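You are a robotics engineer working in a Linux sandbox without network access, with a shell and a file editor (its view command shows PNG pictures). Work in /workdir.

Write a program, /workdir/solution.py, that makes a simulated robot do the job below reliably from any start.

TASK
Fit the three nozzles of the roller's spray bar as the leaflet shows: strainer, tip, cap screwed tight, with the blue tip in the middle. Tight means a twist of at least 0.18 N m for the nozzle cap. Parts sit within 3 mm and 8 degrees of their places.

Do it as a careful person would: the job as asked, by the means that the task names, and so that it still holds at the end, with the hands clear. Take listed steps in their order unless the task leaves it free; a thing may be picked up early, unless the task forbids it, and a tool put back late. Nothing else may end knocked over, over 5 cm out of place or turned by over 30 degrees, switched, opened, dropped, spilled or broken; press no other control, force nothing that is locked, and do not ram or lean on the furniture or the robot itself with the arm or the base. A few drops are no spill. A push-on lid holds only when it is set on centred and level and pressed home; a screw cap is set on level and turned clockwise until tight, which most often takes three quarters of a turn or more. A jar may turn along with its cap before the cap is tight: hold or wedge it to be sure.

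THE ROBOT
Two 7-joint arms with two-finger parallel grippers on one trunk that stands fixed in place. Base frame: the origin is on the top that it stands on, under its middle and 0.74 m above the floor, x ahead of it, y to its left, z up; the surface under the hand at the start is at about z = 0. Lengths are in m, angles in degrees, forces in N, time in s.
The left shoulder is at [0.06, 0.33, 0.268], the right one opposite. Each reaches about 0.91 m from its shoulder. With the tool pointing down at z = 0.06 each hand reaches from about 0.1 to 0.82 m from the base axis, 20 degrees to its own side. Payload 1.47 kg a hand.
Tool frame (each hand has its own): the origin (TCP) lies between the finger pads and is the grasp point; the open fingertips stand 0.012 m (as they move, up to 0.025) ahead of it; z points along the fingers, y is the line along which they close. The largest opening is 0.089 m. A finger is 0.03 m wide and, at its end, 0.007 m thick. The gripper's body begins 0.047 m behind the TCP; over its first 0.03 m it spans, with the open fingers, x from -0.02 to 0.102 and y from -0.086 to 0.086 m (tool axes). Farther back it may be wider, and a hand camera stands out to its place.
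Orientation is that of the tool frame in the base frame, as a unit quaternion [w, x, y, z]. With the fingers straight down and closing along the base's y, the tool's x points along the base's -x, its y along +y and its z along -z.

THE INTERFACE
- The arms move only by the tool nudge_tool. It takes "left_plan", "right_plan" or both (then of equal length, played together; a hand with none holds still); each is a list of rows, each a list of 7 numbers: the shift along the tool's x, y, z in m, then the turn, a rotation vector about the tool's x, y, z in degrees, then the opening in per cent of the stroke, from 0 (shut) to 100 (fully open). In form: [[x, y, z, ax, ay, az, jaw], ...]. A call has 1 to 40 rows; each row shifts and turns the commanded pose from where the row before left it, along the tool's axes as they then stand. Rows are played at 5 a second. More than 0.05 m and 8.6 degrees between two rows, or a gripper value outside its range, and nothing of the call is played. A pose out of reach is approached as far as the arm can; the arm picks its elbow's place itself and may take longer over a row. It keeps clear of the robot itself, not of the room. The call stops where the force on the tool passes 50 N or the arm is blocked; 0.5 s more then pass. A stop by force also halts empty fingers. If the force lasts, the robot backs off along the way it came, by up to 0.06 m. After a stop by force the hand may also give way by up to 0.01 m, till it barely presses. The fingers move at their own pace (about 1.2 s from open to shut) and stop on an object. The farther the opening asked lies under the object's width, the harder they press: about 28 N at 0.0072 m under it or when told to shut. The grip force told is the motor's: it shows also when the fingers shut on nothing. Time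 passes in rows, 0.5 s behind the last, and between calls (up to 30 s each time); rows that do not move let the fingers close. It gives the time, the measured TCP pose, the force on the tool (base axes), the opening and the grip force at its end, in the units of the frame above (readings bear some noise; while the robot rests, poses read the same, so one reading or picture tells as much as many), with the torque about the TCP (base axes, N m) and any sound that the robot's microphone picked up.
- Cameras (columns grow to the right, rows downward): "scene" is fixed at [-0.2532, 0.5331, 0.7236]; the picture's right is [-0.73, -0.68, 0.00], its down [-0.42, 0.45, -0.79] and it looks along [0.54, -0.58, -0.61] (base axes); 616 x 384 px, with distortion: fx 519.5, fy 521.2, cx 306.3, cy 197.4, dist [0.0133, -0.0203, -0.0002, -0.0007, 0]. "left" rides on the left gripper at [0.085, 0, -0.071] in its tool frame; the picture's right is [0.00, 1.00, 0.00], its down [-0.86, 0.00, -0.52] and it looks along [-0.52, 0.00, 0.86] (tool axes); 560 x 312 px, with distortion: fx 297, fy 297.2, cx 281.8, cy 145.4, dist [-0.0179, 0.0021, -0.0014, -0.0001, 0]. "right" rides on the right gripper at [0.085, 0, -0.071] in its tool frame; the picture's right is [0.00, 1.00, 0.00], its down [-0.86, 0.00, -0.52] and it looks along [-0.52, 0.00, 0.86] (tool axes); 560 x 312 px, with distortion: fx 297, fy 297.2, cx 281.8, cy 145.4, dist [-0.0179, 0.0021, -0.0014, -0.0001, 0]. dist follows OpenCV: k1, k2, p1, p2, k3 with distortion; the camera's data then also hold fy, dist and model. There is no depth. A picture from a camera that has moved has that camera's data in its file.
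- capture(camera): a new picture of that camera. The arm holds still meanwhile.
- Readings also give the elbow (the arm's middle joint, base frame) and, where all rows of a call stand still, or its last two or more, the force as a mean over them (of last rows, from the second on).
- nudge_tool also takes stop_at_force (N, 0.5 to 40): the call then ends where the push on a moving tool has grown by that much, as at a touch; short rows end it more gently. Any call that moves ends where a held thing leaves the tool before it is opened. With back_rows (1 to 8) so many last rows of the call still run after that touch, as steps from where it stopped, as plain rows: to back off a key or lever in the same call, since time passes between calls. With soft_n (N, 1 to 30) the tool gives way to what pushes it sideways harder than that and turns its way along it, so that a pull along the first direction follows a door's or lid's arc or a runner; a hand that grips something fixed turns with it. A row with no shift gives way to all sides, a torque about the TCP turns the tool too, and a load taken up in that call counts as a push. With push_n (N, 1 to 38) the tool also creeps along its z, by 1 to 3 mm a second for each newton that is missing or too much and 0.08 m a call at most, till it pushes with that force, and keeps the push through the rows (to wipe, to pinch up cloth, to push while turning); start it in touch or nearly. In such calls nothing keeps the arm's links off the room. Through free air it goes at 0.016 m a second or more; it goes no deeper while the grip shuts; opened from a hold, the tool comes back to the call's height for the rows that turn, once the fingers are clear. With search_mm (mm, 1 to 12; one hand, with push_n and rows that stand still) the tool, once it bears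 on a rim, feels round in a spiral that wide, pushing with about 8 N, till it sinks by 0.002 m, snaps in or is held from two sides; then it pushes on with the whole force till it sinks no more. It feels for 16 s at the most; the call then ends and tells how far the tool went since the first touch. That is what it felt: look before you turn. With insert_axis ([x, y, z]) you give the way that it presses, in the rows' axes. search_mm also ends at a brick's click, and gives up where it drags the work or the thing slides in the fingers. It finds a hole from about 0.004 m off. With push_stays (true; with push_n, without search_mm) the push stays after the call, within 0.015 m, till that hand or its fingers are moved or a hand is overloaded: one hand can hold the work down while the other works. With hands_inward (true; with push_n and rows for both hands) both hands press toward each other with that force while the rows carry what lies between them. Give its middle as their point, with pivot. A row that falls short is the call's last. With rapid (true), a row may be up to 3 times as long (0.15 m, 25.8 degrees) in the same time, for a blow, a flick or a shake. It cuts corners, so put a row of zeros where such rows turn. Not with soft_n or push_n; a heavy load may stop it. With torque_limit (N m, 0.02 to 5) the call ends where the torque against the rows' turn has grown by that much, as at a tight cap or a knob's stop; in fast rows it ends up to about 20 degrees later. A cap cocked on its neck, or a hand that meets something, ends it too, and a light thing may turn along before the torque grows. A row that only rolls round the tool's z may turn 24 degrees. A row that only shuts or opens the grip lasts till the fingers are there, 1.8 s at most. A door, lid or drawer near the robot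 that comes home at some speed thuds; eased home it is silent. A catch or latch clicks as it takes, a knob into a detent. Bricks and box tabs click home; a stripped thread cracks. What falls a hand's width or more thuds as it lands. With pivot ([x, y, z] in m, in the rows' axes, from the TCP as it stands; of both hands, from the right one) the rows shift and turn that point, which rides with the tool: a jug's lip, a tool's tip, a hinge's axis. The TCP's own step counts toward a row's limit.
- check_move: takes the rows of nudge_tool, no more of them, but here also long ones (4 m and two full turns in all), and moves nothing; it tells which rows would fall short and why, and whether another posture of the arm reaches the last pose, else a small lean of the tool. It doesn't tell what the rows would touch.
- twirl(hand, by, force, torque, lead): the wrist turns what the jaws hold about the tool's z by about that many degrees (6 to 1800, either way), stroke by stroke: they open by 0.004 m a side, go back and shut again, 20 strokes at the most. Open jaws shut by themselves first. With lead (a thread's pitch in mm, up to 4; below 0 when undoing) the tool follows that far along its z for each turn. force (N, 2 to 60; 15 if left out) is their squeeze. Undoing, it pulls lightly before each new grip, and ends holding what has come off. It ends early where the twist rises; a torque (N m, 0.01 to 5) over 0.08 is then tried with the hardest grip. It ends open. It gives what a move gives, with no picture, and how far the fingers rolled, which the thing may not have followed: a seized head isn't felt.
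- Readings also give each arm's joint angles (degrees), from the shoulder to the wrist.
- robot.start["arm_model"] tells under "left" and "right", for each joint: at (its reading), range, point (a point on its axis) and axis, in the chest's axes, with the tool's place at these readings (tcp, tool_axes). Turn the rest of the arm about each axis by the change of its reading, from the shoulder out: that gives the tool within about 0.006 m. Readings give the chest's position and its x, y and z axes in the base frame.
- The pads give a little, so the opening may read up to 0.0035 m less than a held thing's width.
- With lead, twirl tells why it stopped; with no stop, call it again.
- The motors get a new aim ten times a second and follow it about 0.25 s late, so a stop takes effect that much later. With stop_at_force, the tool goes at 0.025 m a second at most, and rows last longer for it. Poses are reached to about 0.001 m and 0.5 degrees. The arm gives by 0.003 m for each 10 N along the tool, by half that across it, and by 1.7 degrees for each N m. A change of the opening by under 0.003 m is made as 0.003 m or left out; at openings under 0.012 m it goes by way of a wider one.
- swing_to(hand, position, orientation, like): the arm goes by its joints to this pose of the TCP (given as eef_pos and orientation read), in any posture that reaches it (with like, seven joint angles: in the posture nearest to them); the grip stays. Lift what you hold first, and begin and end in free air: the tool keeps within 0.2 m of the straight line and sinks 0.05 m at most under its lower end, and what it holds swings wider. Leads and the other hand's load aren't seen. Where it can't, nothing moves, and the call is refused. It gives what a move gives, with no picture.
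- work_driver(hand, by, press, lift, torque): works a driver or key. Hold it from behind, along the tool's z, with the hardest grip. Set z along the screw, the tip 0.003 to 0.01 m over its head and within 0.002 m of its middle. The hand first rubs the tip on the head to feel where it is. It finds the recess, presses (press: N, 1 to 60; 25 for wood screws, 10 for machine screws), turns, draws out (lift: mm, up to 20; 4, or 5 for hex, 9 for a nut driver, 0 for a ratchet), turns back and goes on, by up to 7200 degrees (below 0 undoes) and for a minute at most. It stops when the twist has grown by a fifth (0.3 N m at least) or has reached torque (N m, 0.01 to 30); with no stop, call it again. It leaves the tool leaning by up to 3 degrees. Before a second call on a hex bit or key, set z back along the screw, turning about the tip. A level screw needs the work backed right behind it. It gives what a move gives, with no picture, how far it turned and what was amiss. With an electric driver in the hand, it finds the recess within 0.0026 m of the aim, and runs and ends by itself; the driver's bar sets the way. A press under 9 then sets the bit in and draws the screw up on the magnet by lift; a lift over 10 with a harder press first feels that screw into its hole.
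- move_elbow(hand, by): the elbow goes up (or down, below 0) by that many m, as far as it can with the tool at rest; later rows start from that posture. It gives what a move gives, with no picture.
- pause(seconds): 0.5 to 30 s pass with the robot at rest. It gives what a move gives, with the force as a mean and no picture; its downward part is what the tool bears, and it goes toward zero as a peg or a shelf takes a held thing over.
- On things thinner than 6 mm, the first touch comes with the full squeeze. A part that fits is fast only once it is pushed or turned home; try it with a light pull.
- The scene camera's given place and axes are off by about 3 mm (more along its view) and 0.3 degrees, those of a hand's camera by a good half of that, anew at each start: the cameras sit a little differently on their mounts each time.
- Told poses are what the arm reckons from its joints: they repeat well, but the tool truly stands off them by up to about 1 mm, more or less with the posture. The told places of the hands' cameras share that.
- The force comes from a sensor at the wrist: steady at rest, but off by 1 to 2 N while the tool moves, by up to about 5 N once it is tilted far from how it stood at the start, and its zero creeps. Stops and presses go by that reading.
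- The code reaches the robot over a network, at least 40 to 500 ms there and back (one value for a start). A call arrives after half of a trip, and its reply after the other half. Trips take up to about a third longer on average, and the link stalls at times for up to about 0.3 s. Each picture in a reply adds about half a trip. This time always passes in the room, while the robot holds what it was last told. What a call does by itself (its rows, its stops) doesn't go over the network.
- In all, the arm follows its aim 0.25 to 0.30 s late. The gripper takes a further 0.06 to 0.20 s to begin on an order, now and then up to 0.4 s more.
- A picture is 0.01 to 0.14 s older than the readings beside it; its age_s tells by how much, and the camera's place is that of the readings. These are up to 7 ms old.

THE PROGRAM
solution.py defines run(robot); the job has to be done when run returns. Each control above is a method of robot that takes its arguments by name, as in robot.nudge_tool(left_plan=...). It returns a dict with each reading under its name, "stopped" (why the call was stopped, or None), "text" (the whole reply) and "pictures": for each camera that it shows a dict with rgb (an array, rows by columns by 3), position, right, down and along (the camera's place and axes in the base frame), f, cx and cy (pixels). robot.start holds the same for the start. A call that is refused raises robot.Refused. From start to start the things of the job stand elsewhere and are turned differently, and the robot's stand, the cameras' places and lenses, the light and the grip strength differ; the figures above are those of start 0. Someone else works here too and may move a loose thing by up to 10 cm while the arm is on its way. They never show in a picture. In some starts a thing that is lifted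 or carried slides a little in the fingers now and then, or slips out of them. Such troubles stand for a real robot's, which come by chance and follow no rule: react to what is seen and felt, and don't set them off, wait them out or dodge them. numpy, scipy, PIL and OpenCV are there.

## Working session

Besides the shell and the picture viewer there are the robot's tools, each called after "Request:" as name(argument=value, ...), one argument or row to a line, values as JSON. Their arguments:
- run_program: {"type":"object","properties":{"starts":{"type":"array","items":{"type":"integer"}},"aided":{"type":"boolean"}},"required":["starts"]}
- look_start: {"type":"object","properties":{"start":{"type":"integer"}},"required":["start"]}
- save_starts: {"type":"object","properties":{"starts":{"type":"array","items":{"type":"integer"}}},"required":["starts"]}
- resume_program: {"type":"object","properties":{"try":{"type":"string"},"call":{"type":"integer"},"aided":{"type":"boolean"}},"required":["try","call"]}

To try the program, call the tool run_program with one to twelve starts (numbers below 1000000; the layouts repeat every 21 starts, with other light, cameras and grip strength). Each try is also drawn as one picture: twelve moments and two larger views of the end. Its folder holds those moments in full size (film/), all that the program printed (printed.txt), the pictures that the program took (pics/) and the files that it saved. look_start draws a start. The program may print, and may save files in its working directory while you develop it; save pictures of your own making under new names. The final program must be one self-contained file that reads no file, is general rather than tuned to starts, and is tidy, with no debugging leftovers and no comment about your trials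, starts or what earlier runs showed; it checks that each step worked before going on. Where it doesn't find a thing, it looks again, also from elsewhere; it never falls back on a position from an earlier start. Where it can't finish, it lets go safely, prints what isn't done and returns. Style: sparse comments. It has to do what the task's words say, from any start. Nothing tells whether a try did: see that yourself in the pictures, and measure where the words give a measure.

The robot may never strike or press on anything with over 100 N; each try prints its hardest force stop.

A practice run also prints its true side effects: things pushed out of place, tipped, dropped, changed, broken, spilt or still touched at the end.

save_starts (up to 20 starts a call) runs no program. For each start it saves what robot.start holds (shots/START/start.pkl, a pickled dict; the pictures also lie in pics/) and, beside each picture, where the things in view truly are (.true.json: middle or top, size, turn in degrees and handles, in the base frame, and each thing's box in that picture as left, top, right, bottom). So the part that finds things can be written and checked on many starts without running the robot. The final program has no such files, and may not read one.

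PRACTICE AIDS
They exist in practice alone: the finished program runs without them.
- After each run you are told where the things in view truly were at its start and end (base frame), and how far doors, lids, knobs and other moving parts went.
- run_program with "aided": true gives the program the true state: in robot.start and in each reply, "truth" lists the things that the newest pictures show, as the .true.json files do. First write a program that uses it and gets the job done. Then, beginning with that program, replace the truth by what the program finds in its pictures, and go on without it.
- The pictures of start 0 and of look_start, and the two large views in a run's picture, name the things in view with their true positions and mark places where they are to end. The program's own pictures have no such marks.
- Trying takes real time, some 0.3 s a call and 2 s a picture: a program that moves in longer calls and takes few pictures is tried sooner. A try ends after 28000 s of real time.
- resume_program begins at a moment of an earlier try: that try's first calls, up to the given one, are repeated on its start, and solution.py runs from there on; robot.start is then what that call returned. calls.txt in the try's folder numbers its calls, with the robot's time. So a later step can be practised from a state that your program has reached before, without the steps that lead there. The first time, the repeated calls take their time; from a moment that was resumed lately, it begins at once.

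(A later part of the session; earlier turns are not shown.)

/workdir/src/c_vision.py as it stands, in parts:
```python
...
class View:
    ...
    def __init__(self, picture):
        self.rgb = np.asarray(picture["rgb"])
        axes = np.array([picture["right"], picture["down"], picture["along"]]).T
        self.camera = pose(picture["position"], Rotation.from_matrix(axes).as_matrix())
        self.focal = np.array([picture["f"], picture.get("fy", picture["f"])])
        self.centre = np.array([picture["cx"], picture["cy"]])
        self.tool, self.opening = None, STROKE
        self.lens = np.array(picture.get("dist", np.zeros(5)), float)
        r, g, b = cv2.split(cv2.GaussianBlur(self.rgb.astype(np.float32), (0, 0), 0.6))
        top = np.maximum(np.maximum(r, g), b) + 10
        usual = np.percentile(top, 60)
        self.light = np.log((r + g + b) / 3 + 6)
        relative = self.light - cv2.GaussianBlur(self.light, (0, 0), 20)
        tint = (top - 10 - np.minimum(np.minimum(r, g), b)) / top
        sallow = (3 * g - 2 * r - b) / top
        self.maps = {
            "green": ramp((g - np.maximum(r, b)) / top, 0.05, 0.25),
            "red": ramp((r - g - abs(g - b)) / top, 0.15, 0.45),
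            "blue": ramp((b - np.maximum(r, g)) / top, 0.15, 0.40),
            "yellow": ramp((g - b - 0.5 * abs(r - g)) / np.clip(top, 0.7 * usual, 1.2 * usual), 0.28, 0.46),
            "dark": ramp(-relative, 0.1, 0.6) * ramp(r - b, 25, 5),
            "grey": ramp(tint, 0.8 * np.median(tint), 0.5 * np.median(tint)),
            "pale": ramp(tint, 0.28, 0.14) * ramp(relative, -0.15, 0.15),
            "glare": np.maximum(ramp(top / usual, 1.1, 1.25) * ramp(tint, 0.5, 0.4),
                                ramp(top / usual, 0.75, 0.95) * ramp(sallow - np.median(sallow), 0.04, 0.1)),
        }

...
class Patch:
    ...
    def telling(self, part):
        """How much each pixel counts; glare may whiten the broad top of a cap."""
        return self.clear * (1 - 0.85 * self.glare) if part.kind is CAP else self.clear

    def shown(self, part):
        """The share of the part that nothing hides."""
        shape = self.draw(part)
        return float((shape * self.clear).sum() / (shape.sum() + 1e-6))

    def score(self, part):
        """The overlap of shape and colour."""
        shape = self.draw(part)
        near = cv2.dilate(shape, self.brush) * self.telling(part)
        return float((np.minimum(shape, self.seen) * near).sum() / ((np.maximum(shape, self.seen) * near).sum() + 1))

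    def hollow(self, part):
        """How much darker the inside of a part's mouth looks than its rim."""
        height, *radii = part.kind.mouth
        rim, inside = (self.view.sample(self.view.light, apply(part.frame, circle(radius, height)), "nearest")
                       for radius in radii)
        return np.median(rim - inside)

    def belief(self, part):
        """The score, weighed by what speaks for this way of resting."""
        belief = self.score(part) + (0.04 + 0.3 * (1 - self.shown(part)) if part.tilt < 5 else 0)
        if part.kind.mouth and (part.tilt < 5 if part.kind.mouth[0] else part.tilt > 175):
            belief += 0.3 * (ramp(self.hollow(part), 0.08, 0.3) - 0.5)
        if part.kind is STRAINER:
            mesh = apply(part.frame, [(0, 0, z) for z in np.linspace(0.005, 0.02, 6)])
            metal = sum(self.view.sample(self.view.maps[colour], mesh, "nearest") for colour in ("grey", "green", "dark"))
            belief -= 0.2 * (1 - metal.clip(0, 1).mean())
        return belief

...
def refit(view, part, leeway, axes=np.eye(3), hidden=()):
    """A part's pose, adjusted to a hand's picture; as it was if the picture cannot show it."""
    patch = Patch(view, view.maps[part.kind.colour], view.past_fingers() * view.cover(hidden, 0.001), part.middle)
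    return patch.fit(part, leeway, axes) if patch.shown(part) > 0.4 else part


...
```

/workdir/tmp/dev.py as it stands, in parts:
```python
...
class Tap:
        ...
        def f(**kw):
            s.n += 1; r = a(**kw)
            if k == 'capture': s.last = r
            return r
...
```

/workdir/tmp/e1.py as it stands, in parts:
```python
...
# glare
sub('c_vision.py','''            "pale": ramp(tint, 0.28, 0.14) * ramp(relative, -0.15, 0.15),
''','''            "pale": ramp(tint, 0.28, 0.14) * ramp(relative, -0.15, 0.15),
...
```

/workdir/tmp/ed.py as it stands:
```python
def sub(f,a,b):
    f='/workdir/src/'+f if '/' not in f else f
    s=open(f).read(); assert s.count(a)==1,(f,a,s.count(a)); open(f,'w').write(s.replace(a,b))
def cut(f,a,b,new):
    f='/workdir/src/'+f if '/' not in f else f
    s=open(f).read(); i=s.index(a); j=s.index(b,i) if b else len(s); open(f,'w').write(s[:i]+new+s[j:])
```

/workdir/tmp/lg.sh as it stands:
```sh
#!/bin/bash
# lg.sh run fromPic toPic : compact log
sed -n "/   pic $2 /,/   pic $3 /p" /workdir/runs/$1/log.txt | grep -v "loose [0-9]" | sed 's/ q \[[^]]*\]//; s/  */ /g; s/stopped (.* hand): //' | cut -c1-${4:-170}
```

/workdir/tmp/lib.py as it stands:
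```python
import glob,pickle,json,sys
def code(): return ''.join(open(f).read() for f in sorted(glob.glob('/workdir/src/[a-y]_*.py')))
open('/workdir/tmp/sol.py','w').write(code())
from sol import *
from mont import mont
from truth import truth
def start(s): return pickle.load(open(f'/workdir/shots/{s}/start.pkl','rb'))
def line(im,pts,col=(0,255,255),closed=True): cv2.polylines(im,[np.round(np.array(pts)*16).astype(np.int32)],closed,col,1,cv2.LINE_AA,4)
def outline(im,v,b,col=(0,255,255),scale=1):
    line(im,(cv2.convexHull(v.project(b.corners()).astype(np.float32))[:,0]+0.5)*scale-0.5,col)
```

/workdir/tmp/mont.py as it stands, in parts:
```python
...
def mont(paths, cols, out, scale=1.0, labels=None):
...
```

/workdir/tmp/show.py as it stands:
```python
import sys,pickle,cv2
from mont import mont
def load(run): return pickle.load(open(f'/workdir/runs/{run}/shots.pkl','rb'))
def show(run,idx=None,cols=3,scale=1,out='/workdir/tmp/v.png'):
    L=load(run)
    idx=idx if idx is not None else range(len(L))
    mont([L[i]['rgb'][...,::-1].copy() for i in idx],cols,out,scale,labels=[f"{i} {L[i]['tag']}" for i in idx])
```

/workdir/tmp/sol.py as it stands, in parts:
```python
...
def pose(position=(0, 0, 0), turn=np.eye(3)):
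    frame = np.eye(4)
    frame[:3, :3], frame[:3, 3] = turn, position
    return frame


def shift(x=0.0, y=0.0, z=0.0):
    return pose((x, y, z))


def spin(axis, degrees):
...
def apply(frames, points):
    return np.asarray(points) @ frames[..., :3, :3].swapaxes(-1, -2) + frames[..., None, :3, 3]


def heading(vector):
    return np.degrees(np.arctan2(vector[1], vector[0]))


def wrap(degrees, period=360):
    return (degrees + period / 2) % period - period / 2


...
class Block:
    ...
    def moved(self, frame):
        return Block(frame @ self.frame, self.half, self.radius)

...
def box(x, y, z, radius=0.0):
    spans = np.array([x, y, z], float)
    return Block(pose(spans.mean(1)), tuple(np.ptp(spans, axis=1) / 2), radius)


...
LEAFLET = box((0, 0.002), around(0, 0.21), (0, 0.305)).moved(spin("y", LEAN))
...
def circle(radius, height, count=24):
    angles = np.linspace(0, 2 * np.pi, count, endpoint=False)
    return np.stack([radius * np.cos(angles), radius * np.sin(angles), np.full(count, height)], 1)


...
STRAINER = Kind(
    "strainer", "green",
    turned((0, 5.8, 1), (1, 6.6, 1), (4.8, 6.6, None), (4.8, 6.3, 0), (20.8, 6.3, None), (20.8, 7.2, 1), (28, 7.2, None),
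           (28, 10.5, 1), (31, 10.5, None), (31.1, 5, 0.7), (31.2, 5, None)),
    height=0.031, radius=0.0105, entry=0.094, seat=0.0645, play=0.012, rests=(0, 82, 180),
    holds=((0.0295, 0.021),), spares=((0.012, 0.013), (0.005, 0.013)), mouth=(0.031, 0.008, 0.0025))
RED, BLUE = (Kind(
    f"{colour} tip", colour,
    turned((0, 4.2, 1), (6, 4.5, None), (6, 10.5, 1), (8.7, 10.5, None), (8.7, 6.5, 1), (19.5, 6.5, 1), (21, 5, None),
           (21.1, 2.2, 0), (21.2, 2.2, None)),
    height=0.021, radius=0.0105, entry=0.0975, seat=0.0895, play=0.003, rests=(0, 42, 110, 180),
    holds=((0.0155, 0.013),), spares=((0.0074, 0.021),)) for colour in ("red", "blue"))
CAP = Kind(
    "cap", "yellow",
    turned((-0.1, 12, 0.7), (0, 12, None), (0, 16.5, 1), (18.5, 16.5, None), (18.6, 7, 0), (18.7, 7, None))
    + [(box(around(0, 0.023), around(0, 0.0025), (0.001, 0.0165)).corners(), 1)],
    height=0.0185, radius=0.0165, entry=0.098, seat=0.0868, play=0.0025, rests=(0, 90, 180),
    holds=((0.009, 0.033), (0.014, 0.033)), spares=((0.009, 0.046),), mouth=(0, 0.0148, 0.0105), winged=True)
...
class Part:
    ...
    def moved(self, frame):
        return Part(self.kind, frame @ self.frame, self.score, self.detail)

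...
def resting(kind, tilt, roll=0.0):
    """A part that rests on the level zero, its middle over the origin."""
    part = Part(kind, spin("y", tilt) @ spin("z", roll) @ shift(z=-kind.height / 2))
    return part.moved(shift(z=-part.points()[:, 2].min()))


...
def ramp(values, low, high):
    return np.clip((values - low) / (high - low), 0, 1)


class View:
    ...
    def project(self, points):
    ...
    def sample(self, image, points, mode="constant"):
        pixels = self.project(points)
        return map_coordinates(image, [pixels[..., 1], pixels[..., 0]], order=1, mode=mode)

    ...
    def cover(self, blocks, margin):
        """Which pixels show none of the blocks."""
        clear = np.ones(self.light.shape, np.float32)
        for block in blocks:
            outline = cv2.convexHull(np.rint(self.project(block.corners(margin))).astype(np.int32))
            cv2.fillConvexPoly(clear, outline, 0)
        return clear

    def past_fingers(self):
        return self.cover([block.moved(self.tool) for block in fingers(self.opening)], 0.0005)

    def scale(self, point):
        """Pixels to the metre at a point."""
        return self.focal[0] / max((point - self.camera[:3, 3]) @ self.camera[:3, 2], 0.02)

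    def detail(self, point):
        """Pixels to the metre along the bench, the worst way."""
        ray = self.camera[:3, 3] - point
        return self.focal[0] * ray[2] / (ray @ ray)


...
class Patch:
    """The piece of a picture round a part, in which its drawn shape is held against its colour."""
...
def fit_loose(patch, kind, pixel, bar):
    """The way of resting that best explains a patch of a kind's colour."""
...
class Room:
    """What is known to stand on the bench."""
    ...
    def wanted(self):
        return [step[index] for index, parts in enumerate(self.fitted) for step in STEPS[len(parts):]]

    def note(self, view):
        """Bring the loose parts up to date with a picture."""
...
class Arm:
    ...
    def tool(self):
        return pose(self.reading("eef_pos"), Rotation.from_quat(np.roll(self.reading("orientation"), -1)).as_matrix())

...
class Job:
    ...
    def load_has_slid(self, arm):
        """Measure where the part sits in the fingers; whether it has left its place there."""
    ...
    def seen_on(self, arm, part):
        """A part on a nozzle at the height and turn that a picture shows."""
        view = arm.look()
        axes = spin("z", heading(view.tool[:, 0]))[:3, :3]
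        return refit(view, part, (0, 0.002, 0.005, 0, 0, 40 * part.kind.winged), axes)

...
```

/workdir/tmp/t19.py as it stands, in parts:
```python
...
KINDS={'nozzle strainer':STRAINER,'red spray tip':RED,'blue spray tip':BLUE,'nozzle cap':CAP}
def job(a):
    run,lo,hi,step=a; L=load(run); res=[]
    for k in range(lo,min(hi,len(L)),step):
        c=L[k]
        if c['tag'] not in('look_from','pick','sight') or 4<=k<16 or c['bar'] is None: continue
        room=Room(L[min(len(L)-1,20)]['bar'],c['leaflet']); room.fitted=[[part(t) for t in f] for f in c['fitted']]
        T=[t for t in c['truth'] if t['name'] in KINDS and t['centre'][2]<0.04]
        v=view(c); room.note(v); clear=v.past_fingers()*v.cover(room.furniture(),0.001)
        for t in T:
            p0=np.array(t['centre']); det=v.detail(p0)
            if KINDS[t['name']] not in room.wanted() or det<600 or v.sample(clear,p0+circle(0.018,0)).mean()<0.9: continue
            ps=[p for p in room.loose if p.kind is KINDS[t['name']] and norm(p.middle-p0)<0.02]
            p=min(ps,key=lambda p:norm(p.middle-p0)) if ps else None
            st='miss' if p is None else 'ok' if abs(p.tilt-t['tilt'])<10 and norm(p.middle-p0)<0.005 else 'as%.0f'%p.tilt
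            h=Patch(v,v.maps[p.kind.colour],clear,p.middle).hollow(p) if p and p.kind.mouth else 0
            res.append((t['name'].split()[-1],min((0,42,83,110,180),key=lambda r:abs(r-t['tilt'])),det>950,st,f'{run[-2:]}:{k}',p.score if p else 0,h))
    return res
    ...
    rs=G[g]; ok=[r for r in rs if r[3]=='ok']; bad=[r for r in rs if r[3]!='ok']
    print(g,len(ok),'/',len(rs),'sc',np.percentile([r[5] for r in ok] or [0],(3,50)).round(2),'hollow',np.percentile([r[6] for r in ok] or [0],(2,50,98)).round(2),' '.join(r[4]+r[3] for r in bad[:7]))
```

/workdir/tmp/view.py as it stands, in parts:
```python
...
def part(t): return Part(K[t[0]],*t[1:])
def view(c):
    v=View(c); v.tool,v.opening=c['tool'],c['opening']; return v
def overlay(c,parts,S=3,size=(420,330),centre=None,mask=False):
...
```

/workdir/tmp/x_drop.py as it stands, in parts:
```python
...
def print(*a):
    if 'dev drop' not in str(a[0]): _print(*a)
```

View /workdir/tmp/v.png

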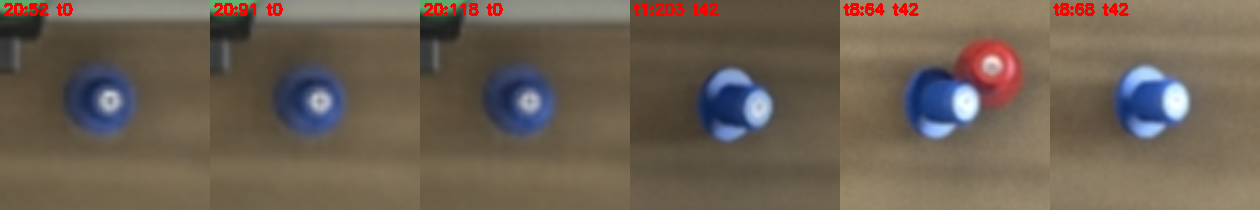

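```bash
cd /workdir/tmp; cat > t20.py <<'E'
from view import *
ims=[];lab=[]
for run,k in (('028_start20',52),('028_start1',203),('023_start8',64),('023_start8',68)):
    L=load(run); c=L[k]; v=view(c)
    t=[t for t in c['truth'] if 'blue' in t['name']][0]; p=np.array(t['centre'])
    S=min(6,200/(0.06*v.scale(p)))
    for im in (v.rgb[...,::-1],*[np.dstack([(v.maps[m]*255).astype(np.uint8)]*3) for m in ('blue','glare')]):
        ims.append(cv2.getRectSubPix(cv2.resize(im,None,fx=S,fy=S,interpolation=cv2.INTER_CUBIC),(210,210),tuple((v.project(p)+0.5)*S))); lab.append(f'{k}')
    room=Room(L[min(len(L)-1,20)]['bar'],c['leaflet']); x,y=np.rint(v.project(p)).astype(int)
    print(k,apply(inv(room.bar),[p]),(x,y),v.rgb[y,x-10:x+10:2].tolist())
    pa=Patch(v,v.maps['blue'],v.past_fingers(),p); f=fit_loose(pa,BLUE,v.project(p),room.bar); print(f.tilt,f.score)
mont(ims,6,'/workdir/tmp/v.png',labels=lab)
E
python t20.py
```

```text
52 [[ 0.03548296 -0.07537173  0.011     ]] (np.int64(354), np.int64(201)) [[70, 65, 61], [47, 54, 76], [38, 50, 81], [28, 43, 82], [84, 96, 126], [173, 178, 186], [179, 185, 200], [82, 96, 133], [81, 89, 118], [93, 84, 75]]
0.0 0.47219234704971313
203 [[-0.08910577  0.05961369  0.01      ]] (np.int64(282), np.int64(144)) [[15, 37, 81], [14, 37, 83], [16, 40, 89], [19, 43, 94], [22, 45, 98], [27, 49, 101], [42, 63, 114], [92, 117, 164], [160, 184, 219], [186, 201, 222]]
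110.0 0.6501511335372925
64 [[-0.0904876   0.04078129  0.01      ]] (np.int64(289), np.int64(143)) [[17, 44, 103], [28, 59, 121], [31, 65, 131], [32, 68, 138], [36, 71, 142], [59, 91, 158], [90, 120, 171], [206, 233, 255], [242, 255, 255], [232, 247, 254]]
110.0 0.6849502921104431
68 [[-0.08948739 -0.03921871  0.01      ]] (np.int64(289), np.int64(142)) [[21, 51, 111], [28, 59, 126], [31, 66, 134], [34, 69, 140], [41, 74, 147], [55, 86, 156], [88, 116, 170], [206, 233, 255], [244, 255, 255], [245, 255, 255]]
110.0 0.6066140532493591
```

View /workdir/tmp/v.png

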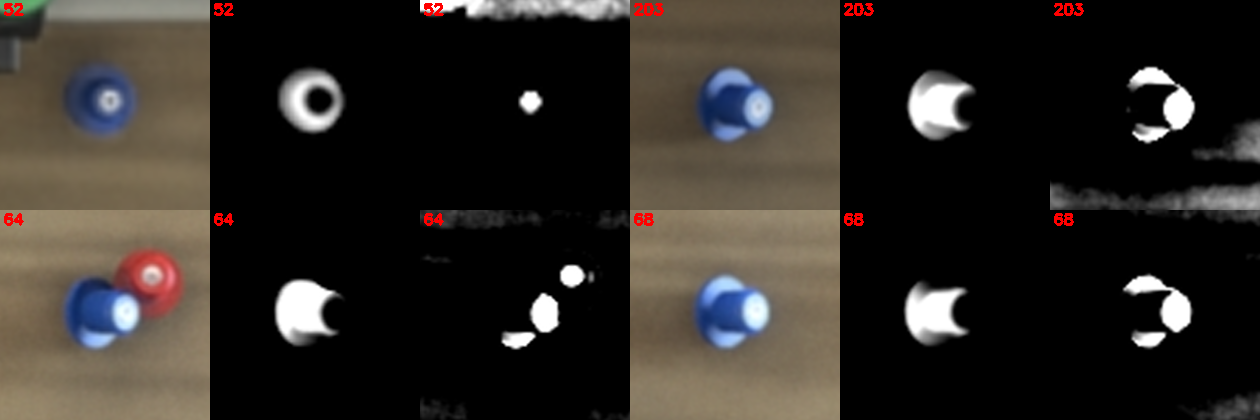

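```bash
cd /workdir/tmp; cat > t21.py <<'E'
from view import *
import glob,os
for d in sorted(glob.glob('/workdir/runs/0[12]*')):
    run=os.path.basename(d)
    if not os.path.exists(d+'/shots.pkl') or run<'016': continue
    try: L=load(run)
    except Exception as e: continue
    out={}
    for k in range(0,min(len(L),40),3):
        c=L[k]
        if not isinstance(c,dict) or c.get('bar') is None or not c.get('truth'): continue
        v=view(c); r,g,b=cv2.split(cv2.GaussianBlur(v.rgb.astype(np.float32),(0,0),0.6)); top=np.maximum(np.maximum(r,g),b)+10
        T=[t for t in c['truth'] if 'blue' in t['name']]
        bl=[LEAFLET.moved(c['leaflet'])]+[box((0,0),(0,0),(-.012,.012),0.014).moved(pose(t['centre'])) for t in T]
        m=v.cover(bl,0.006)*v.past_fingers()>0
        for name,x in (('old',(b-np.maximum(r,g))/top),('new',(b-(r+g)/2)/top),('br',np.minimum(b-r,3*(b-g))/top)):
            out.setdefault(name,[]).append(np.sort(x[m])[-30])
            for t in T:
                p=np.array(t['centre'])
                if v.detail(p)>600 and t['tilt']<5:
                    s=v.sample(x,p+circle(0.008,-0.003))
                    if s.min()>0.05: out.setdefault(name+'T',[]).append(np.median(s))
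    print(run,{k:(round(float(min(x)),2) if k.endswith('T') else round(float(max(x)),2)) for k,x in sorted(out.items())})
E
python t21.py
```

```text
016_start0 {'br': 0.45, 'brT': 0.63, 'new': 0.35, 'newT': 0.35, 'old': 0.24, 'oldT': 0.42}
017_start1 {}
017_start12 {'br': 0.5, 'brT': 0.5, 'new': 0.37, 'newT': 0.44, 'old': 0.26, 'oldT': 0.37}
017_start13 {}
017_start14 {'br': 0.29, 'new': 0.22, 'old': 0.15}
017_start15 {'br': 0.46, 'brT': 0.35, 'new': 0.35, 'newT': 0.33, 'old': 0.25, 'oldT': 0.3}
017_start18 {'br': 0.5, 'brT': 0.38, 'new': 0.38, 'newT': 0.33, 'old': 0.27, 'oldT': 0.28}
017_start19 {}
017_start6 {}
017_start7 {'br': 0.5, 'brT': 0.41, 'new': 0.38, 'newT': 0.35, 'old': 0.26, 'oldT': 0.3}
017_start8 {'br': 0.47, 'new': 0.37, 'old': 0.27}
018_start0 {'br': 0.35, 'new': 0.26, 'old': 0.17}
019_start0 {'br': 0.47, 'brT': 0.41, 'new': 0.36, 'newT': 0.34, 'old': 0.24, 'oldT': 0.27}
020_start0 {'br': 0.57, 'brT': 0.42, 'new': 0.43, 'newT': 0.35, 'old': 0.3, 'oldT': 0.27}
022_start0 {'br': 0.55, 'brT': 0.17, 'new': 0.42, 'newT': 0.12, 'old': 0.29, 'oldT': 0.41}
023_start1 {'br': 0.35, 'new': 0.26, 'old': 0.17}
023_start12 {'br': 0.6, 'brT': 0.65, 'new': 0.46, 'newT': 0.56, 'old': 0.32, 'oldT': 0.46}
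023_start15 {'br': 0.48, 'brT': 0.44, 'new': 0.42, 'newT': 0.39, 'old': 0.27, 'oldT': 0.34}
023_start18 {'br': 0.54, 'brT': 0.66, 'new': 0.41, 'newT': 0.57, 'old': 0.27, 'oldT': 0.47}
023_start2 {'br': 0.48, 'brT': 0.52, 'new': 0.37, 'newT': 0.46, 'old': 0.27, 'oldT': 0.41}
023_start8 {'br': 0.54, 'new': 0.41, 'old': 0.29}
027_start0 {'br': 0.57, 'new': 0.43, 'old': 0.3}
028_start1 {'br': 0.51, 'new': 0.38, 'old': 0.25}
028_start16 {'br': 0.55, 'brT': 0.48, 'new': 0.42, 'newT': 0.42, 'old': 0.29, 'oldT': 0.35}
028_start20 {'br': 0.53, 'brT': 0.45, 'new': 0.38, 'newT': 0.39, 'old': 0.25, 'oldT': 0.33}
```

```bash
cd /workdir/tmp; cat > t22.py <<'E'
from view import *
ims=[];lab=[]
for run,k in (('028_start20',0),('028_start16',2),('023_start12',1),('023_start8',3),('023_start18',0),('028_start1',203)):
    c=load(run)[k]; v=view(c); r,g,b=cv2.split(cv2.GaussianBlur(v.rgb.astype(np.float32),(0,0),0.6)); top=np.maximum(np.maximum(r,g),b)+10
    x=np.minimum(b-r,3*(b-g))/top
    ims+=[cv2.resize(i,None,fx=.75,fy=.75,interpolation=cv2.INTER_AREA) for i in (v.rgb[...,::-1],np.dstack([(ramp(x,0.08,0.25)*255).astype(np.uint8)]*3))]; lab+=[run,'']
mont(ims,4,'/workdir/tmp/v.png',labels=lab)
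E
python t22.py
```

```text
(no output)
```

View /workdir/tmp/v.png

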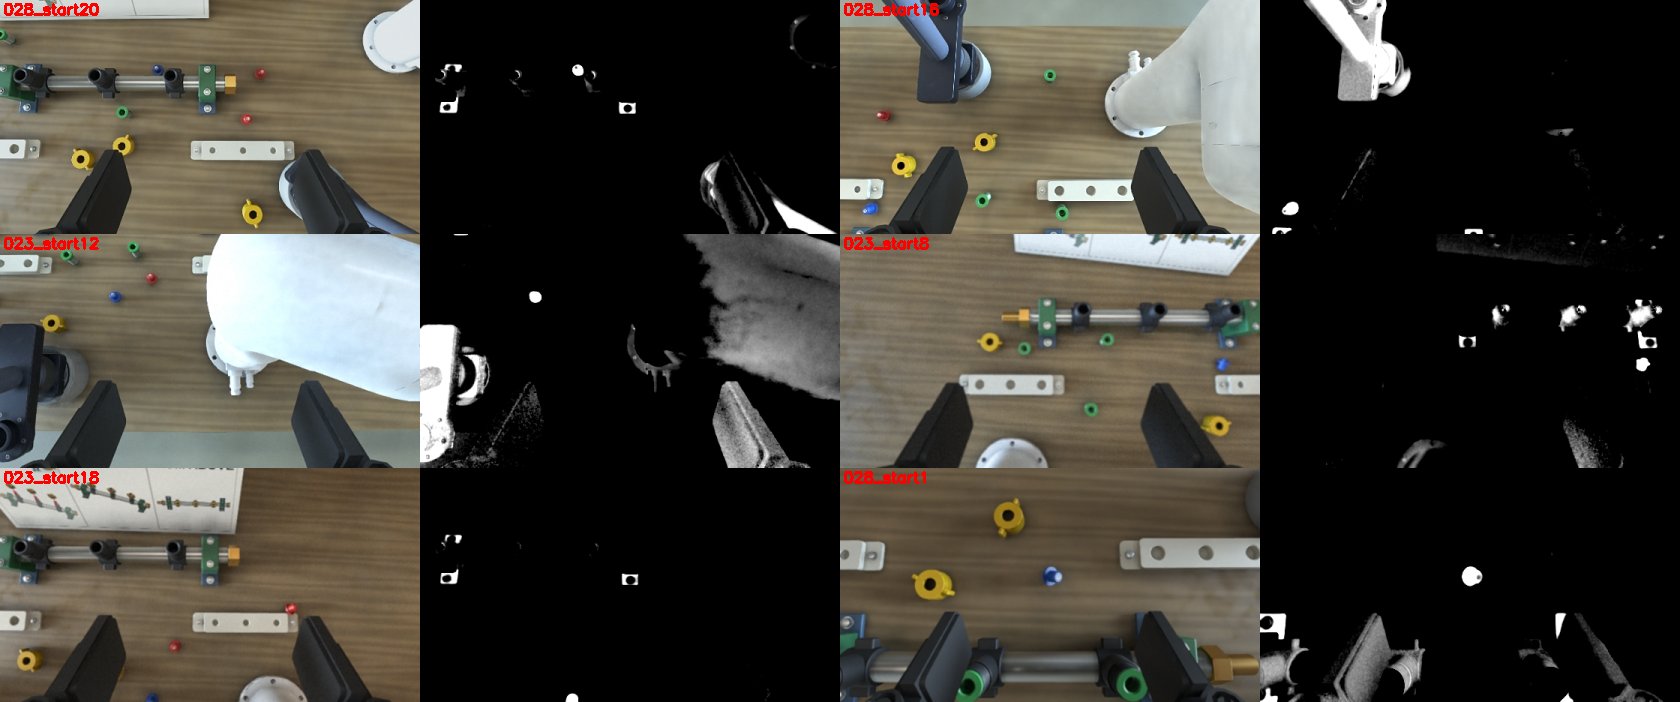

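```bash
cd /workdir/tmp; python - <<'E'
from ed import *
s=open('t19.py').read()
s=s.replace("p.score if p else 0,h))","p.score if p else 0,h,norm((p.middle-p0)[:2])*1e3 if p else 0))")
s=s.replace("'hollow',np.percentile([r[6] for r in ok] or [0],(2,50,98)).round(2)","'err',np.percentile([r[7] for r in ok] or [0],(50,90,100)).round(1)")
s=s.replace("if KINDS[t['name']] not in room.wanted()","if ONLY not in t['name'] or KINDS[t['name']] not in room.wanted()").replace("def job(a):","import os; ONLY=os.environ.get('ONLY','')\ndef job(a):")
s=s.replace("v=view(c); room.note(v);","w=[k for k in room.wanted() if ONLY in ('nozzle '+k.name)]; room.wanted=lambda: w; v=view(c); room.note(v);")
open('t19.py','w').write(s)
E
R="028_start16:16:200:3 028_start1:16:230:2 028_start20:16:300:3 023_start8:0:100:1 023_start12 023_start18 023_start2 023_start15 023_start1"
ONLY=tip python t19.py $R
python - <<'E'
from ed import *
sub('c_vision.py','''"""How much each pixel counts; glare may whiten the broad top of a cap."""
        return self.clear * (1 - 0.85 * self.glare) if part.kind is CAP else self.clear''','''"""How much each pixel counts; glare may whiten the top of a tip or cap."""
        return self.clear if part.kind is STRAINER else self.clear * (1 - 0.85 * self.glare)''')
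E
ONLY=tip python t19.py $R
python - <<'E'
from ed import *
sub('c_vision.py','/ top, 0.15, 0.40)','/ top, 0.13, 0.33)')
E
ONLY=tip python t19.py $R
```

```text
('tip', 0, np.False_) 82 / 86 sc [0.67 0.89] err [1.2 2.1 3.5] 20:52miss 20:91miss 20:118miss 15:45miss
('tip', 0, np.True_) 91 / 92 sc [0.7  0.92] err [0.9 1.3 2.1] 15:48miss
('tip', 42, np.False_) 35 / 35 sc [0.85 0.93] err [0.8 1.2 1.6] 
('tip', 42, np.True_) 47 / 54 sc [0.71 0.9 ] err [0.7 1.5 3. ] t1:203as110 t8:59as110 t8:63as110 t8:64as110 t8:67as110 t8:68as110 15:41as110
('tip', 110, np.False_) 13 / 13 sc [0.76 0.91] err [1.5 2.8 3.2] 
('tip', 110, np.True_) 28 / 28 sc [0.78 0.93] err [0.9 1.3 1.4] 
('tip', 0, np.False_) 82 / 86 sc [0.68 0.9 ] err [1.2 2.1 3.4] 20:52miss 20:91miss 20:118miss 15:45miss
('tip', 0, np.True_) 91 / 92 sc [0.73 0.93] err [0.9 1.3 2.1] 15:48miss
('tip', 42, np.False_) 35 / 35 sc [0.87 0.94] err [0.8 1.1 1.6] 
('tip', 42, np.True_) 54 / 54 sc [0.79 0.9 ] err [0.7 1.5 2.2] 
('tip', 110, np.False_) 13 / 13 sc [0.78 0.92] err [1.5 2.8 3.1] 
('tip', 110, np.True_) 28 / 28 sc [0.82 0.93] err [0.9 1.3 1.4] 
('tip', 0, np.False_) 86 / 86 sc [0.69 0.91] err [1.2 2.  3.4] 
('tip', 0, np.True_) 92 / 92 sc [0.8  0.94] err [0.9 1.3 2.1] 
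('tip', 42, np.False_) 35 / 35 sc [0.9  0.93] err [0.7 1.1 1.6] 
('tip', 42, np.True_) 53 / 54 sc [0.83 0.92] err [0.7 1.5 2.2] t8:52as180
('tip', 110, np.False_) 13 / 13 sc [0.85 0.92] err [1.5 2.8 3. ] 
('tip', 110, np.True_) 28 / 28 sc [0.87 0.93] err [0.9 1.3 1.4] 
```

```bash
cd /workdir/tmp; cat > t23.py <<'E'
"""false positives, and held / seated refits"""
from view import *
import collections, multiprocessing as mp
def job(run):
    L=load(run); fp=[]; held=[]; seat=[]
    for k,c in enumerate(L):
        if c['bar'] is None or not c['truth']: continue
        v=view(c)
        def err(p):
            T=[t for t in c['truth'] if p.kind.name.split()[0] in t['name']]
            return min(((p.middle-t['centre']) for t in T),key=norm) if T else np.ones(3)
        if c['tag'] in('look_from','pick','sight') and not 4<=k<16 and (k<4 or k%3==0):
            room=Room(L[min(len(L)-1,20)]['bar'],c['leaflet']); room.fitted=[[part(t) for t in f] for f in c['fitted']]; room.note(v)
            fp+=[(k,p.kind.name,round(p.tilt),round(p.score,2),(p.middle*1e3).round().tolist()) for p in room.loose if norm(err(p))>0.015]
        if c['tag']=='load_has_slid' and c['fits']:
            class A: pass
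            a=A(); a.look=lambda:v; a.tool=v.tool; a.holds=lambda:True; a.load=part(c['load']); e0=err(a.load.moved(v.tool))
            s=Job.load_has_slid(None,a); held.append((a.load.kind.name,k,s,e0@v.tool[:3,:3]*1e3,err(a.load.moved(v.tool))@v.tool[:3,:3]*1e3))
        if c['tag']=='seen_on' and c['fits']:
            class A: pass
            a=A(); a.look=lambda:v
            p=Job.seen_on(None,a,part(c['fits'][0][0])); seat.append((p.kind.name,k,p.score,err(p)[2]*1e3,(p.frame[2,3]-p.kind.seat)*1e3))
    return run,fp,held,seat
H=collections.defaultdict(list);S=collections.defaultdict(list)
for run,fp,held,seat in mp.Pool(2).imap(job,sys.argv[1:]):
    print(run,'FP',fp[:6],len(fp),'slid',[(h[0],h[1],h[3].round(1).tolist(),h[4].round(1).tolist()) for h in held if h[2]])
    for h in held: H[h[0]].append(np.r_[h[3][:2],h[4][:2]])
    for s in seat: S[s[0]].append(s[2:])
for n in H: print(n,len(H[n]),'held |err| before/after 50,90,max',np.percentile(abs(np.array(H[n])),(50,90,100),axis=0).T.round(1).tolist())
for n in S: print(n,len(S[n]),'score, zerr, z-seat min/med/max',np.percentile(S[n],(0,50,100),axis=0).T.round(2).tolist())
E
time python t23.py 028_start16 028_start1 028_start20 023_start8 023_start12 023_start18 023_start2 023_start15 022_start0
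```

```text
028_start16 FP [(84, 'strainer', 0, 0.83, [252.0, -3.0, 16.0])] 1 slid []
028_start1 FP [(108, 'cap', 0, 0.66, [373.0, -220.0, 9.0])] 1 slid [('strainer', 149, [-1.5, 0.0, -0.8], [1.4, -0.0, -0.8]), ('cap', 258, [-1.0, 0.4, -0.8], [-0.8, 0.5, -0.8]), ('cap', 259, [-0.8, 0.5, -0.7], [-0.8, 0.5, -0.7])]
028_start20 FP [(54, 'strainer', 0, 0.75, [383.0, 258.0, 16.0]), (69, 'blue tip', 0, 0.59, [-394.0, -108.0, 11.0]), (87, 'blue tip', 0, 0.59, [-395.0, -108.0, 11.0]), (93, 'strainer', 0, 0.75, [383.0, 258.0, 16.0]), (108, 'blue tip', 0, 0.59, [-394.0, -108.0, 11.0]), (120, 'strainer', 0, 0.75, [383.0, 258.0, 16.0])] 15 slid [('cap', 419, [1.1, 0.5, 4.8], [-2.6, 0.9, 4.8]), ('cap', 423, [0.4, -0.3, 3.3], [-3.1, -0.7, 3.3]), ('cap', 429, [-0.4, 0.5, 5.0], [-4.3, 0.9, 5.0])]
023_start8 FP [] 0 slid [('blue tip', 53, [-18.3, 0.0, -1.9], [-1.7, -0.1, -1.9])]
023_start12 FP [] 0 slid []
023_start18 FP [] 0 slid []
023_start2 FP [] 0 slid []
023_start15 FP [] 0 slid []
022_start0 FP [] 0 slid []
strainer 42 held |err| before/after 50,90,max [[0.4, 1.3, 2.7], [0.2, 1.0, 4.9], [0.4, 1.1, 1.8], [0.3, 0.8, 4.6]]
red tip 55 held |err| before/after 50,90,max [[1.1, 1.1, 1.5], [0.4, 0.5, 0.9], [1.1, 1.1, 1.8], [0.4, 0.6, 1.5]]
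blue tip 20 held |err| before/after 50,90,max [[0.6, 1.8, 18.3], [0.5, 1.3, 1.6], [0.4, 1.6, 1.8], [0.5, 1.0, 1.2]]
cap 178 held |err| before/after 50,90,max [[0.7, 1.6, 4.4], [0.4, 1.0, 1.9], [0.8, 1.8, 4.6], [0.5, 1.1, 1.9]]
strainer 26 score, zerr, z-seat min/med/max [[0.67, 0.82, 0.84], [-1.79, -0.42, 2.01], [-1.79, -0.42, 2.01]]
red tip 14 score, zerr, z-seat min/med/max [[0.89, 0.9, 0.93], [-1.63, -0.03, 1.26], [-1.63, -0.03, 1.26]]
blue tip 8 score, zerr, z-seat min/med/max [[0.86, 0.94, 0.95], [-2.0, -0.94, 1.09], [-2.0, -0.94, 1.09]]
cap 121 score, zerr, z-seat min/med/max [[0.73, 0.86, 0.94], [-1.17, 0.35, 2.06], [-4.98, -1.85, 2.01]]
real	1m39.892s
user	3m15.709s
sys	0m1.424s
```

```bash
cd /workdir/tmp; cat > t24.py <<'E'
from view import *
ims=[];lab=[]
for run,k,p in (('028_start16',84,(252,-3,16)),('028_start1',108,(373,-220,9)),('028_start20',54,(383,258,16)),('028_start20',69,(-394,-108,11))):
    c=load(run)[k]; v=view(c); im=v.rgb[...,::-1].copy(); cv2.circle(im,tuple(np.rint(v.project(np.array(p)/1e3)).astype(int).tolist()),25,(255,0,255),1); ims.append(im); lab.append(f'{run}:{k}')
for run,k in (('028_start1',258),('028_start20',419)):
    c=load(run)[k]; ims.append(overlay(c,[part(c['load']).moved(c['tool'])],2,(560,312))); lab.append(f'{run}:{k}')
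    print([ (t['centre'],t['tilt']) for t in c['truth'] if 'cap' in t['name']], part(c['load']).moved(c['tool']).tilt)
mont(ims,3,'/workdir/tmp/v.png',labels=lab)
E
python t24.py; ./lg.sh 028_start1 257 259;  ./lg.sh 028_start20 418 420
```

```text
[([0.456, -0.202, 0.141], 0), ([0.256, -0.224, 0.009], 0), ([0.296, -0.189, 0.009], 0)] 0.11462677396364206
[([0.293, 0.039, 0.132], 180), ([0.32, 0.251, 0.009], 0), ([0.041, 0.102, 0.009], 0)] 0.4585460978796139
 pic 257 sight call 1255
 + pic 257 cap [ 369.2 -227.7 9.3] tilt 0 yaw 111 sc 0.87 | err(tool) [-0.7 0.5 -0.4] tilt 0 yaw 110.0 det 1432
 c1256 2665.8 l swing [ 369.2 -227.2 98.9] yaw -53.6 w 44.5 F [0.1 1.9 1.5] Mz 0.02 
 > take left cap 
 c1257 2671.6 l nudge 24 5 [ 369.2 -227.5 29.5] yaw -53.6 w 44.5 F [0.2 2. 1.4] Mz 0.02 
 c1258 2673.8 l nudge 1 [ 369.2 -227.5 29.7] yaw -53.6 w 32.8 F [0. 1.9 1.5] Mz 0.02 
 c1259 2675.7 l nudge 5 [ 369.2 -227.4 99. ] yaw -53.6 w 32.8 F [0.2 1.9 1.4] Mz 0.02 
 > set_on left 0
 c1260 2677.1 l swing [ 368.9 -227.3 159.1] yaw -53.7 w 32.8 F [0.1 1.8 1.4] Mz 0.02 
 c1261 2678.5 l swing [ 454.3 -202. 161. ] yaw -45.3 w 32.8 F [-0.3 2.3 1.3] Mz 0.03 
 pic 258 load_has_slid call 1263
 refit cap [ 455.1 -201.7 141.8] tilt 0 yaw 120 sc 0.34 | err(tool) [-0.8 0.5 -0.8] tilt 0 yaw 119.0 moved [0.1 0.1 0. ] 0.0
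 refit cap [ 455.1 -201.7 141.8] tilt 0 yaw 120 sc 0.34 | err(tool) [-0.8 0.5 -0.8] tilt 0 yaw 119.0 moved [ 0. -0. -0.] 0.2
Trying again: the cap slid in the fingers.
 > put_down left 
 pic 259 load_has_slid call 1265
 pic 418 load_has_slid call 2402
 refit cap [293.6 39.3 127.7] tilt 0 yaw 15 sc 0.63 | err(tool) [0.7 0.1 0.3] tilt 179 yaw -165.0 moved [0.1 0. 0. ] 0.0
 refit cap [294.1 39.2 127.7] tilt 20 yaw 14 sc 0.67 | err(tool) [1. 0.4 0.3] tilt 179 yaw -165.0 moved [0.3 0.3 0. ] 20.4
 c2403 4358.3 r nudge 11 3 [293.3 39. 126.6] yaw 30.0 w 32.9 F [-0.3 -0.1 -1.1] Mz 0.04 
 c2404 4364.4 r nudge 2 6 3 [293.5 36.5 125.8] yaw 30.4 w 32.9 F [-0.5 1.2 -0.6] Mz 0.03 stopped in row 2 (right hand): it sank and bears again, or is held from two sides
 c2405 4365.4 r nudge 2 [293.5 38.8 147.5] yaw 29.9 w 32.9 F [ 0.2 -0.3 -0.8] Mz 0.03 
 pic 419 load_has_slid call 2407
 refit cap [291.2 36.9 127.3] tilt 0 yaw 15 sc 0.65 | err(tool) [-2.6 0.9 4.8] tilt 180 yaw -165.0 moved [-3.7 0.3 0. ] 0.0
 refit cap [291.8 36.9 127.3] tilt 16 yaw 14 sc 0.68 | err(tool) [-2.1 1.1 4.8] tilt 180 yaw -165.0 moved [ 0.5 0.3 -0. ] 16.1
 c2408 4368.2 r nudge 1 [293.4 37.8 160.2] yaw 30.3 w 32.9 F [-0.8 0.1 -0.2] Mz 0.03 
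Trying again: the cap did not go onto the nozzle.
 > put_down right 
 pic 420 load_has_slid call 2410
```

View /workdir/tmp/v.png

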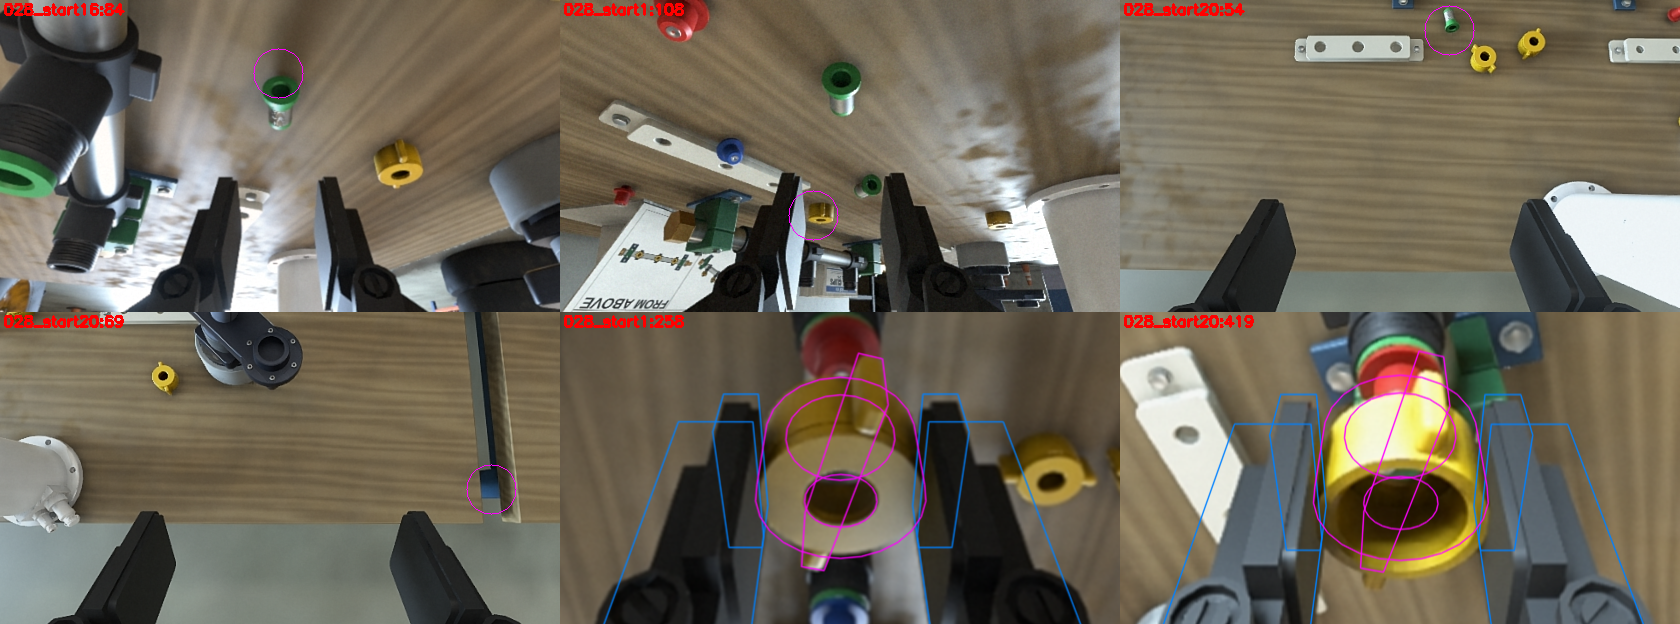

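```bash
cd /workdir/tmp; python - <<'E'
from ed import *
cut('c_vision.py','    def hollow(self, part):','        if part.kind is STRAINER:\n            mesh',
'''    def hollow(self, part):
        """From -1 to 1, whether a part's mouth looks darker than its rim; 0 if it faces away."""
        height, *radii = part.kind.mouth
        sight = apply(inv(part.frame), [self.view.camera[:3, 3]])[0] - (0, 0, height)
        rim, inside = (self.view.sample(self.view.light, apply(part.frame, circle(radius, height)), "nearest")
                       for radius in radii)
        facing = np.sign(height - part.kind.height / 2) * sight[2] / norm(sight)
        return (2 * ramp(np.median(rim - inside), 0.08, 0.3) - 1) * ramp(facing, 0.2, 0.5)

    def belief(self, part):
        """The score, weighed by what speaks for this way of resting."""
        belief = self.score(part) + (0.04 + 0.3 * (1 - self.shown(part)) if part.tilt < 5 else 0)
        if part.kind.mouth:
            belief += 0.15 * self.hollow(part)
''')
E
python t19.py 028_start16:16:120:2 028_start1:16:300:3 028_start20:16:460:3 023_start12:0:100:2 023_start18:0:100:2
cat > t25.py <<'E'
"""which hypothesis scores what on nozzle pictures; cap yaw without a guess"""
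from view import *
import collections, multiprocessing as mp
def job(run):
    L=load(run); out=[]
    for k,c in enumerate(L):
        if c['tag']!='seen_on' or not c['fits']: continue
        v=view(c); g=part(c['fits'][0][0]); axes=spin("z", heading(v.tool[:, 0]))[:3, :3]
        if g.kind is CAP and k%3: continue
        for kind in (STRAINER,RED,BLUE,CAP):
            ps=[refit(v,Part(kind,shift(*g.frame[:2,3],kind.seat)@spin('z',yaw)),(0, 0.002, 0.005, 0, 0, 40 * kind.winged),axes) for yaw in ((0,45,90,135) if kind.winged else (0,))]
            p=max(ps,key=lambda p:p.score); e=0
            if kind is CAP and g.kind is CAP: e=abs(wrap(heading(p.frame[:,0])-heading(part(c['fits'][0][1]).frame[:,0]),180))
            out.append((g.kind.name,kind.name,p.score,(p.frame[2,3]-kind.seat)*1e3,e))
    return out
G=collections.defaultdict(list)
for r in sum(mp.Pool(2).map(job,sys.argv[1:],1),[]): G[r[:2]].append(r[2:])
for g in sorted(G): print(g,len(G[g]),np.percentile(G[g],(0,50,100),axis=0).T.round(2).tolist())
E
python t25.py 028_start16 028_start1 028_start20 023_start8 023_start12 023_start18 023_start2 023_start15 022_start0
for r in 022_start0 023_start12 023_start18 023_start2 023_start8; do grep "> stroke" ../runs/$r/log.txt | sort | uniq -c | tr '\n' ' '; echo; done
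```

```text
('cap', 0, np.False_) 120 / 120 sc [0.82 0.9 ] err [1.  1.6 3. ] 
('cap', 0, np.True_) 139 / 139 sc [0.84 0.89] err [0.7 1.5 1.9] 
('cap', 180, np.True_) 4 / 4 sc [0.64 0.7 ] err [0.6 1.1 1.2] 
('strainer', 0, np.False_) 10 / 10 sc [0.75 0.8 ] err [0.9 1.9 2.8] 
('strainer', 0, np.True_) 20 / 20 sc [0.81 0.84] err [0.5 1.  1.6] 
('strainer', 83, np.False_) 21 / 21 sc [0.69 0.74] err [1.6 2.4 2.7] 
('strainer', 83, np.True_) 118 / 118 sc [0.66 0.75] err [0.7 1.3 2. ] 
('strainer', 180, np.True_) 26 / 26 sc [0.71 0.74] err [1.5 2.  2.1] 
('tip', 0, np.False_) 64 / 64 sc [0.71 0.9 ] err [1.2 1.7 3.3] 
('tip', 0, np.True_) 26 / 26 sc [0.86 0.94] err [0.8 1.1 2.1] 
('tip', 42, np.False_) 20 / 20 sc [0.93 0.94] err [0.7 0.9 1.3] 
('tip', 42, np.True_) 19 / 19 sc [0.88 0.94] err [0.6 0.8 1.6] 
('tip', 110, np.False_) 1 / 1 sc [0.93 0.93] err [0.8 0.8 0.8] 
('tip', 110, np.True_) 17 / 17 sc [0.87 0.93] err [0.8 1.  1.3] 
('blue tip', 'blue tip') 8 [[0.86, 0.94, 0.95], [-2.0, -0.94, 1.09], [0.0, 0.0, 0.0]]
('blue tip', 'cap') 8 [[0.0, 0.0, 0.07], [-7.7, -6.27, 1.13], [0.0, 0.0, 0.0]]
('blue tip', 'red tip') 8 [[0.0, 0.0, 0.0], [-11.85, -7.33, 0.13], [0.0, 0.0, 0.0]]
('blue tip', 'strainer') 8 [[0.0, 0.07, 0.16], [-8.69, -6.11, -2.66], [0.0, 0.0, 0.0]]
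('cap', 'blue tip') 41 [[0.0, 0.0, 0.66], [-14.07, -10.62, -0.47], [0.0, 0.0, 0.0]]
('cap', 'cap') 41 [[0.76, 0.85, 0.9], [-4.35, -1.52, 1.37], [0.0, 0.07, 58.25]]
('cap', 'red tip') 41 [[0.0, 0.52, 0.64], [-12.96, -3.07, -0.86], [0.0, 0.0, 0.0]]
('cap', 'strainer') 41 [[0.0, 0.0, 0.0], [-3.42, -2.9, -2.06], [0.0, 0.0, 0.0]]
('red tip', 'blue tip') 14 [[0.0, 0.0, 0.01], [-13.43, -10.44, -2.2], [0.0, 0.0, 0.0]]
('red tip', 'cap') 14 [[0.0, 0.0, 0.16], [-8.34, -5.85, 3.86], [0.0, 0.0, 0.0]]
('red tip', 'red tip') 14 [[0.89, 0.9, 0.93], [-1.63, -0.03, 1.26], [0.0, 0.0, 0.0]]
('red tip', 'strainer') 14 [[0.02, 0.09, 0.14], [-7.88, -6.29, -4.98], [0.0, 0.0, 0.0]]
('strainer', 'blue tip') 26 [[0.0, 0.0, 0.0], [-8.74, -4.61, -1.8], [0.0, 0.0, 0.0]]
('strainer', 'cap') 26 [[0.0, 0.0, 0.21], [-9.15, -5.6, 5.23], [0.0, 0.0, 0.0]]
('strainer', 'red tip') 26 [[0.0, 0.0, 0.0], [-8.74, -4.59, -1.8], [0.0, 0.0, 0.0]]
('strainer', 'strainer') 26 [[0.67, 0.82, 0.84], [-1.79, -0.42, 2.01], [0.0, 0.0, 0.0]]
      7  > stroke 0       6  > stroke 1       7  > stroke 2 
      7  > stroke 0       7  > stroke 1       7  > stroke 2 
      7  > stroke 0       6  > stroke 1       7  > stroke 2 
      7  > stroke 0       7  > stroke 1       6  > stroke 2 
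      7  > stroke 0       7  > stroke 1       7  > stroke 2 
```

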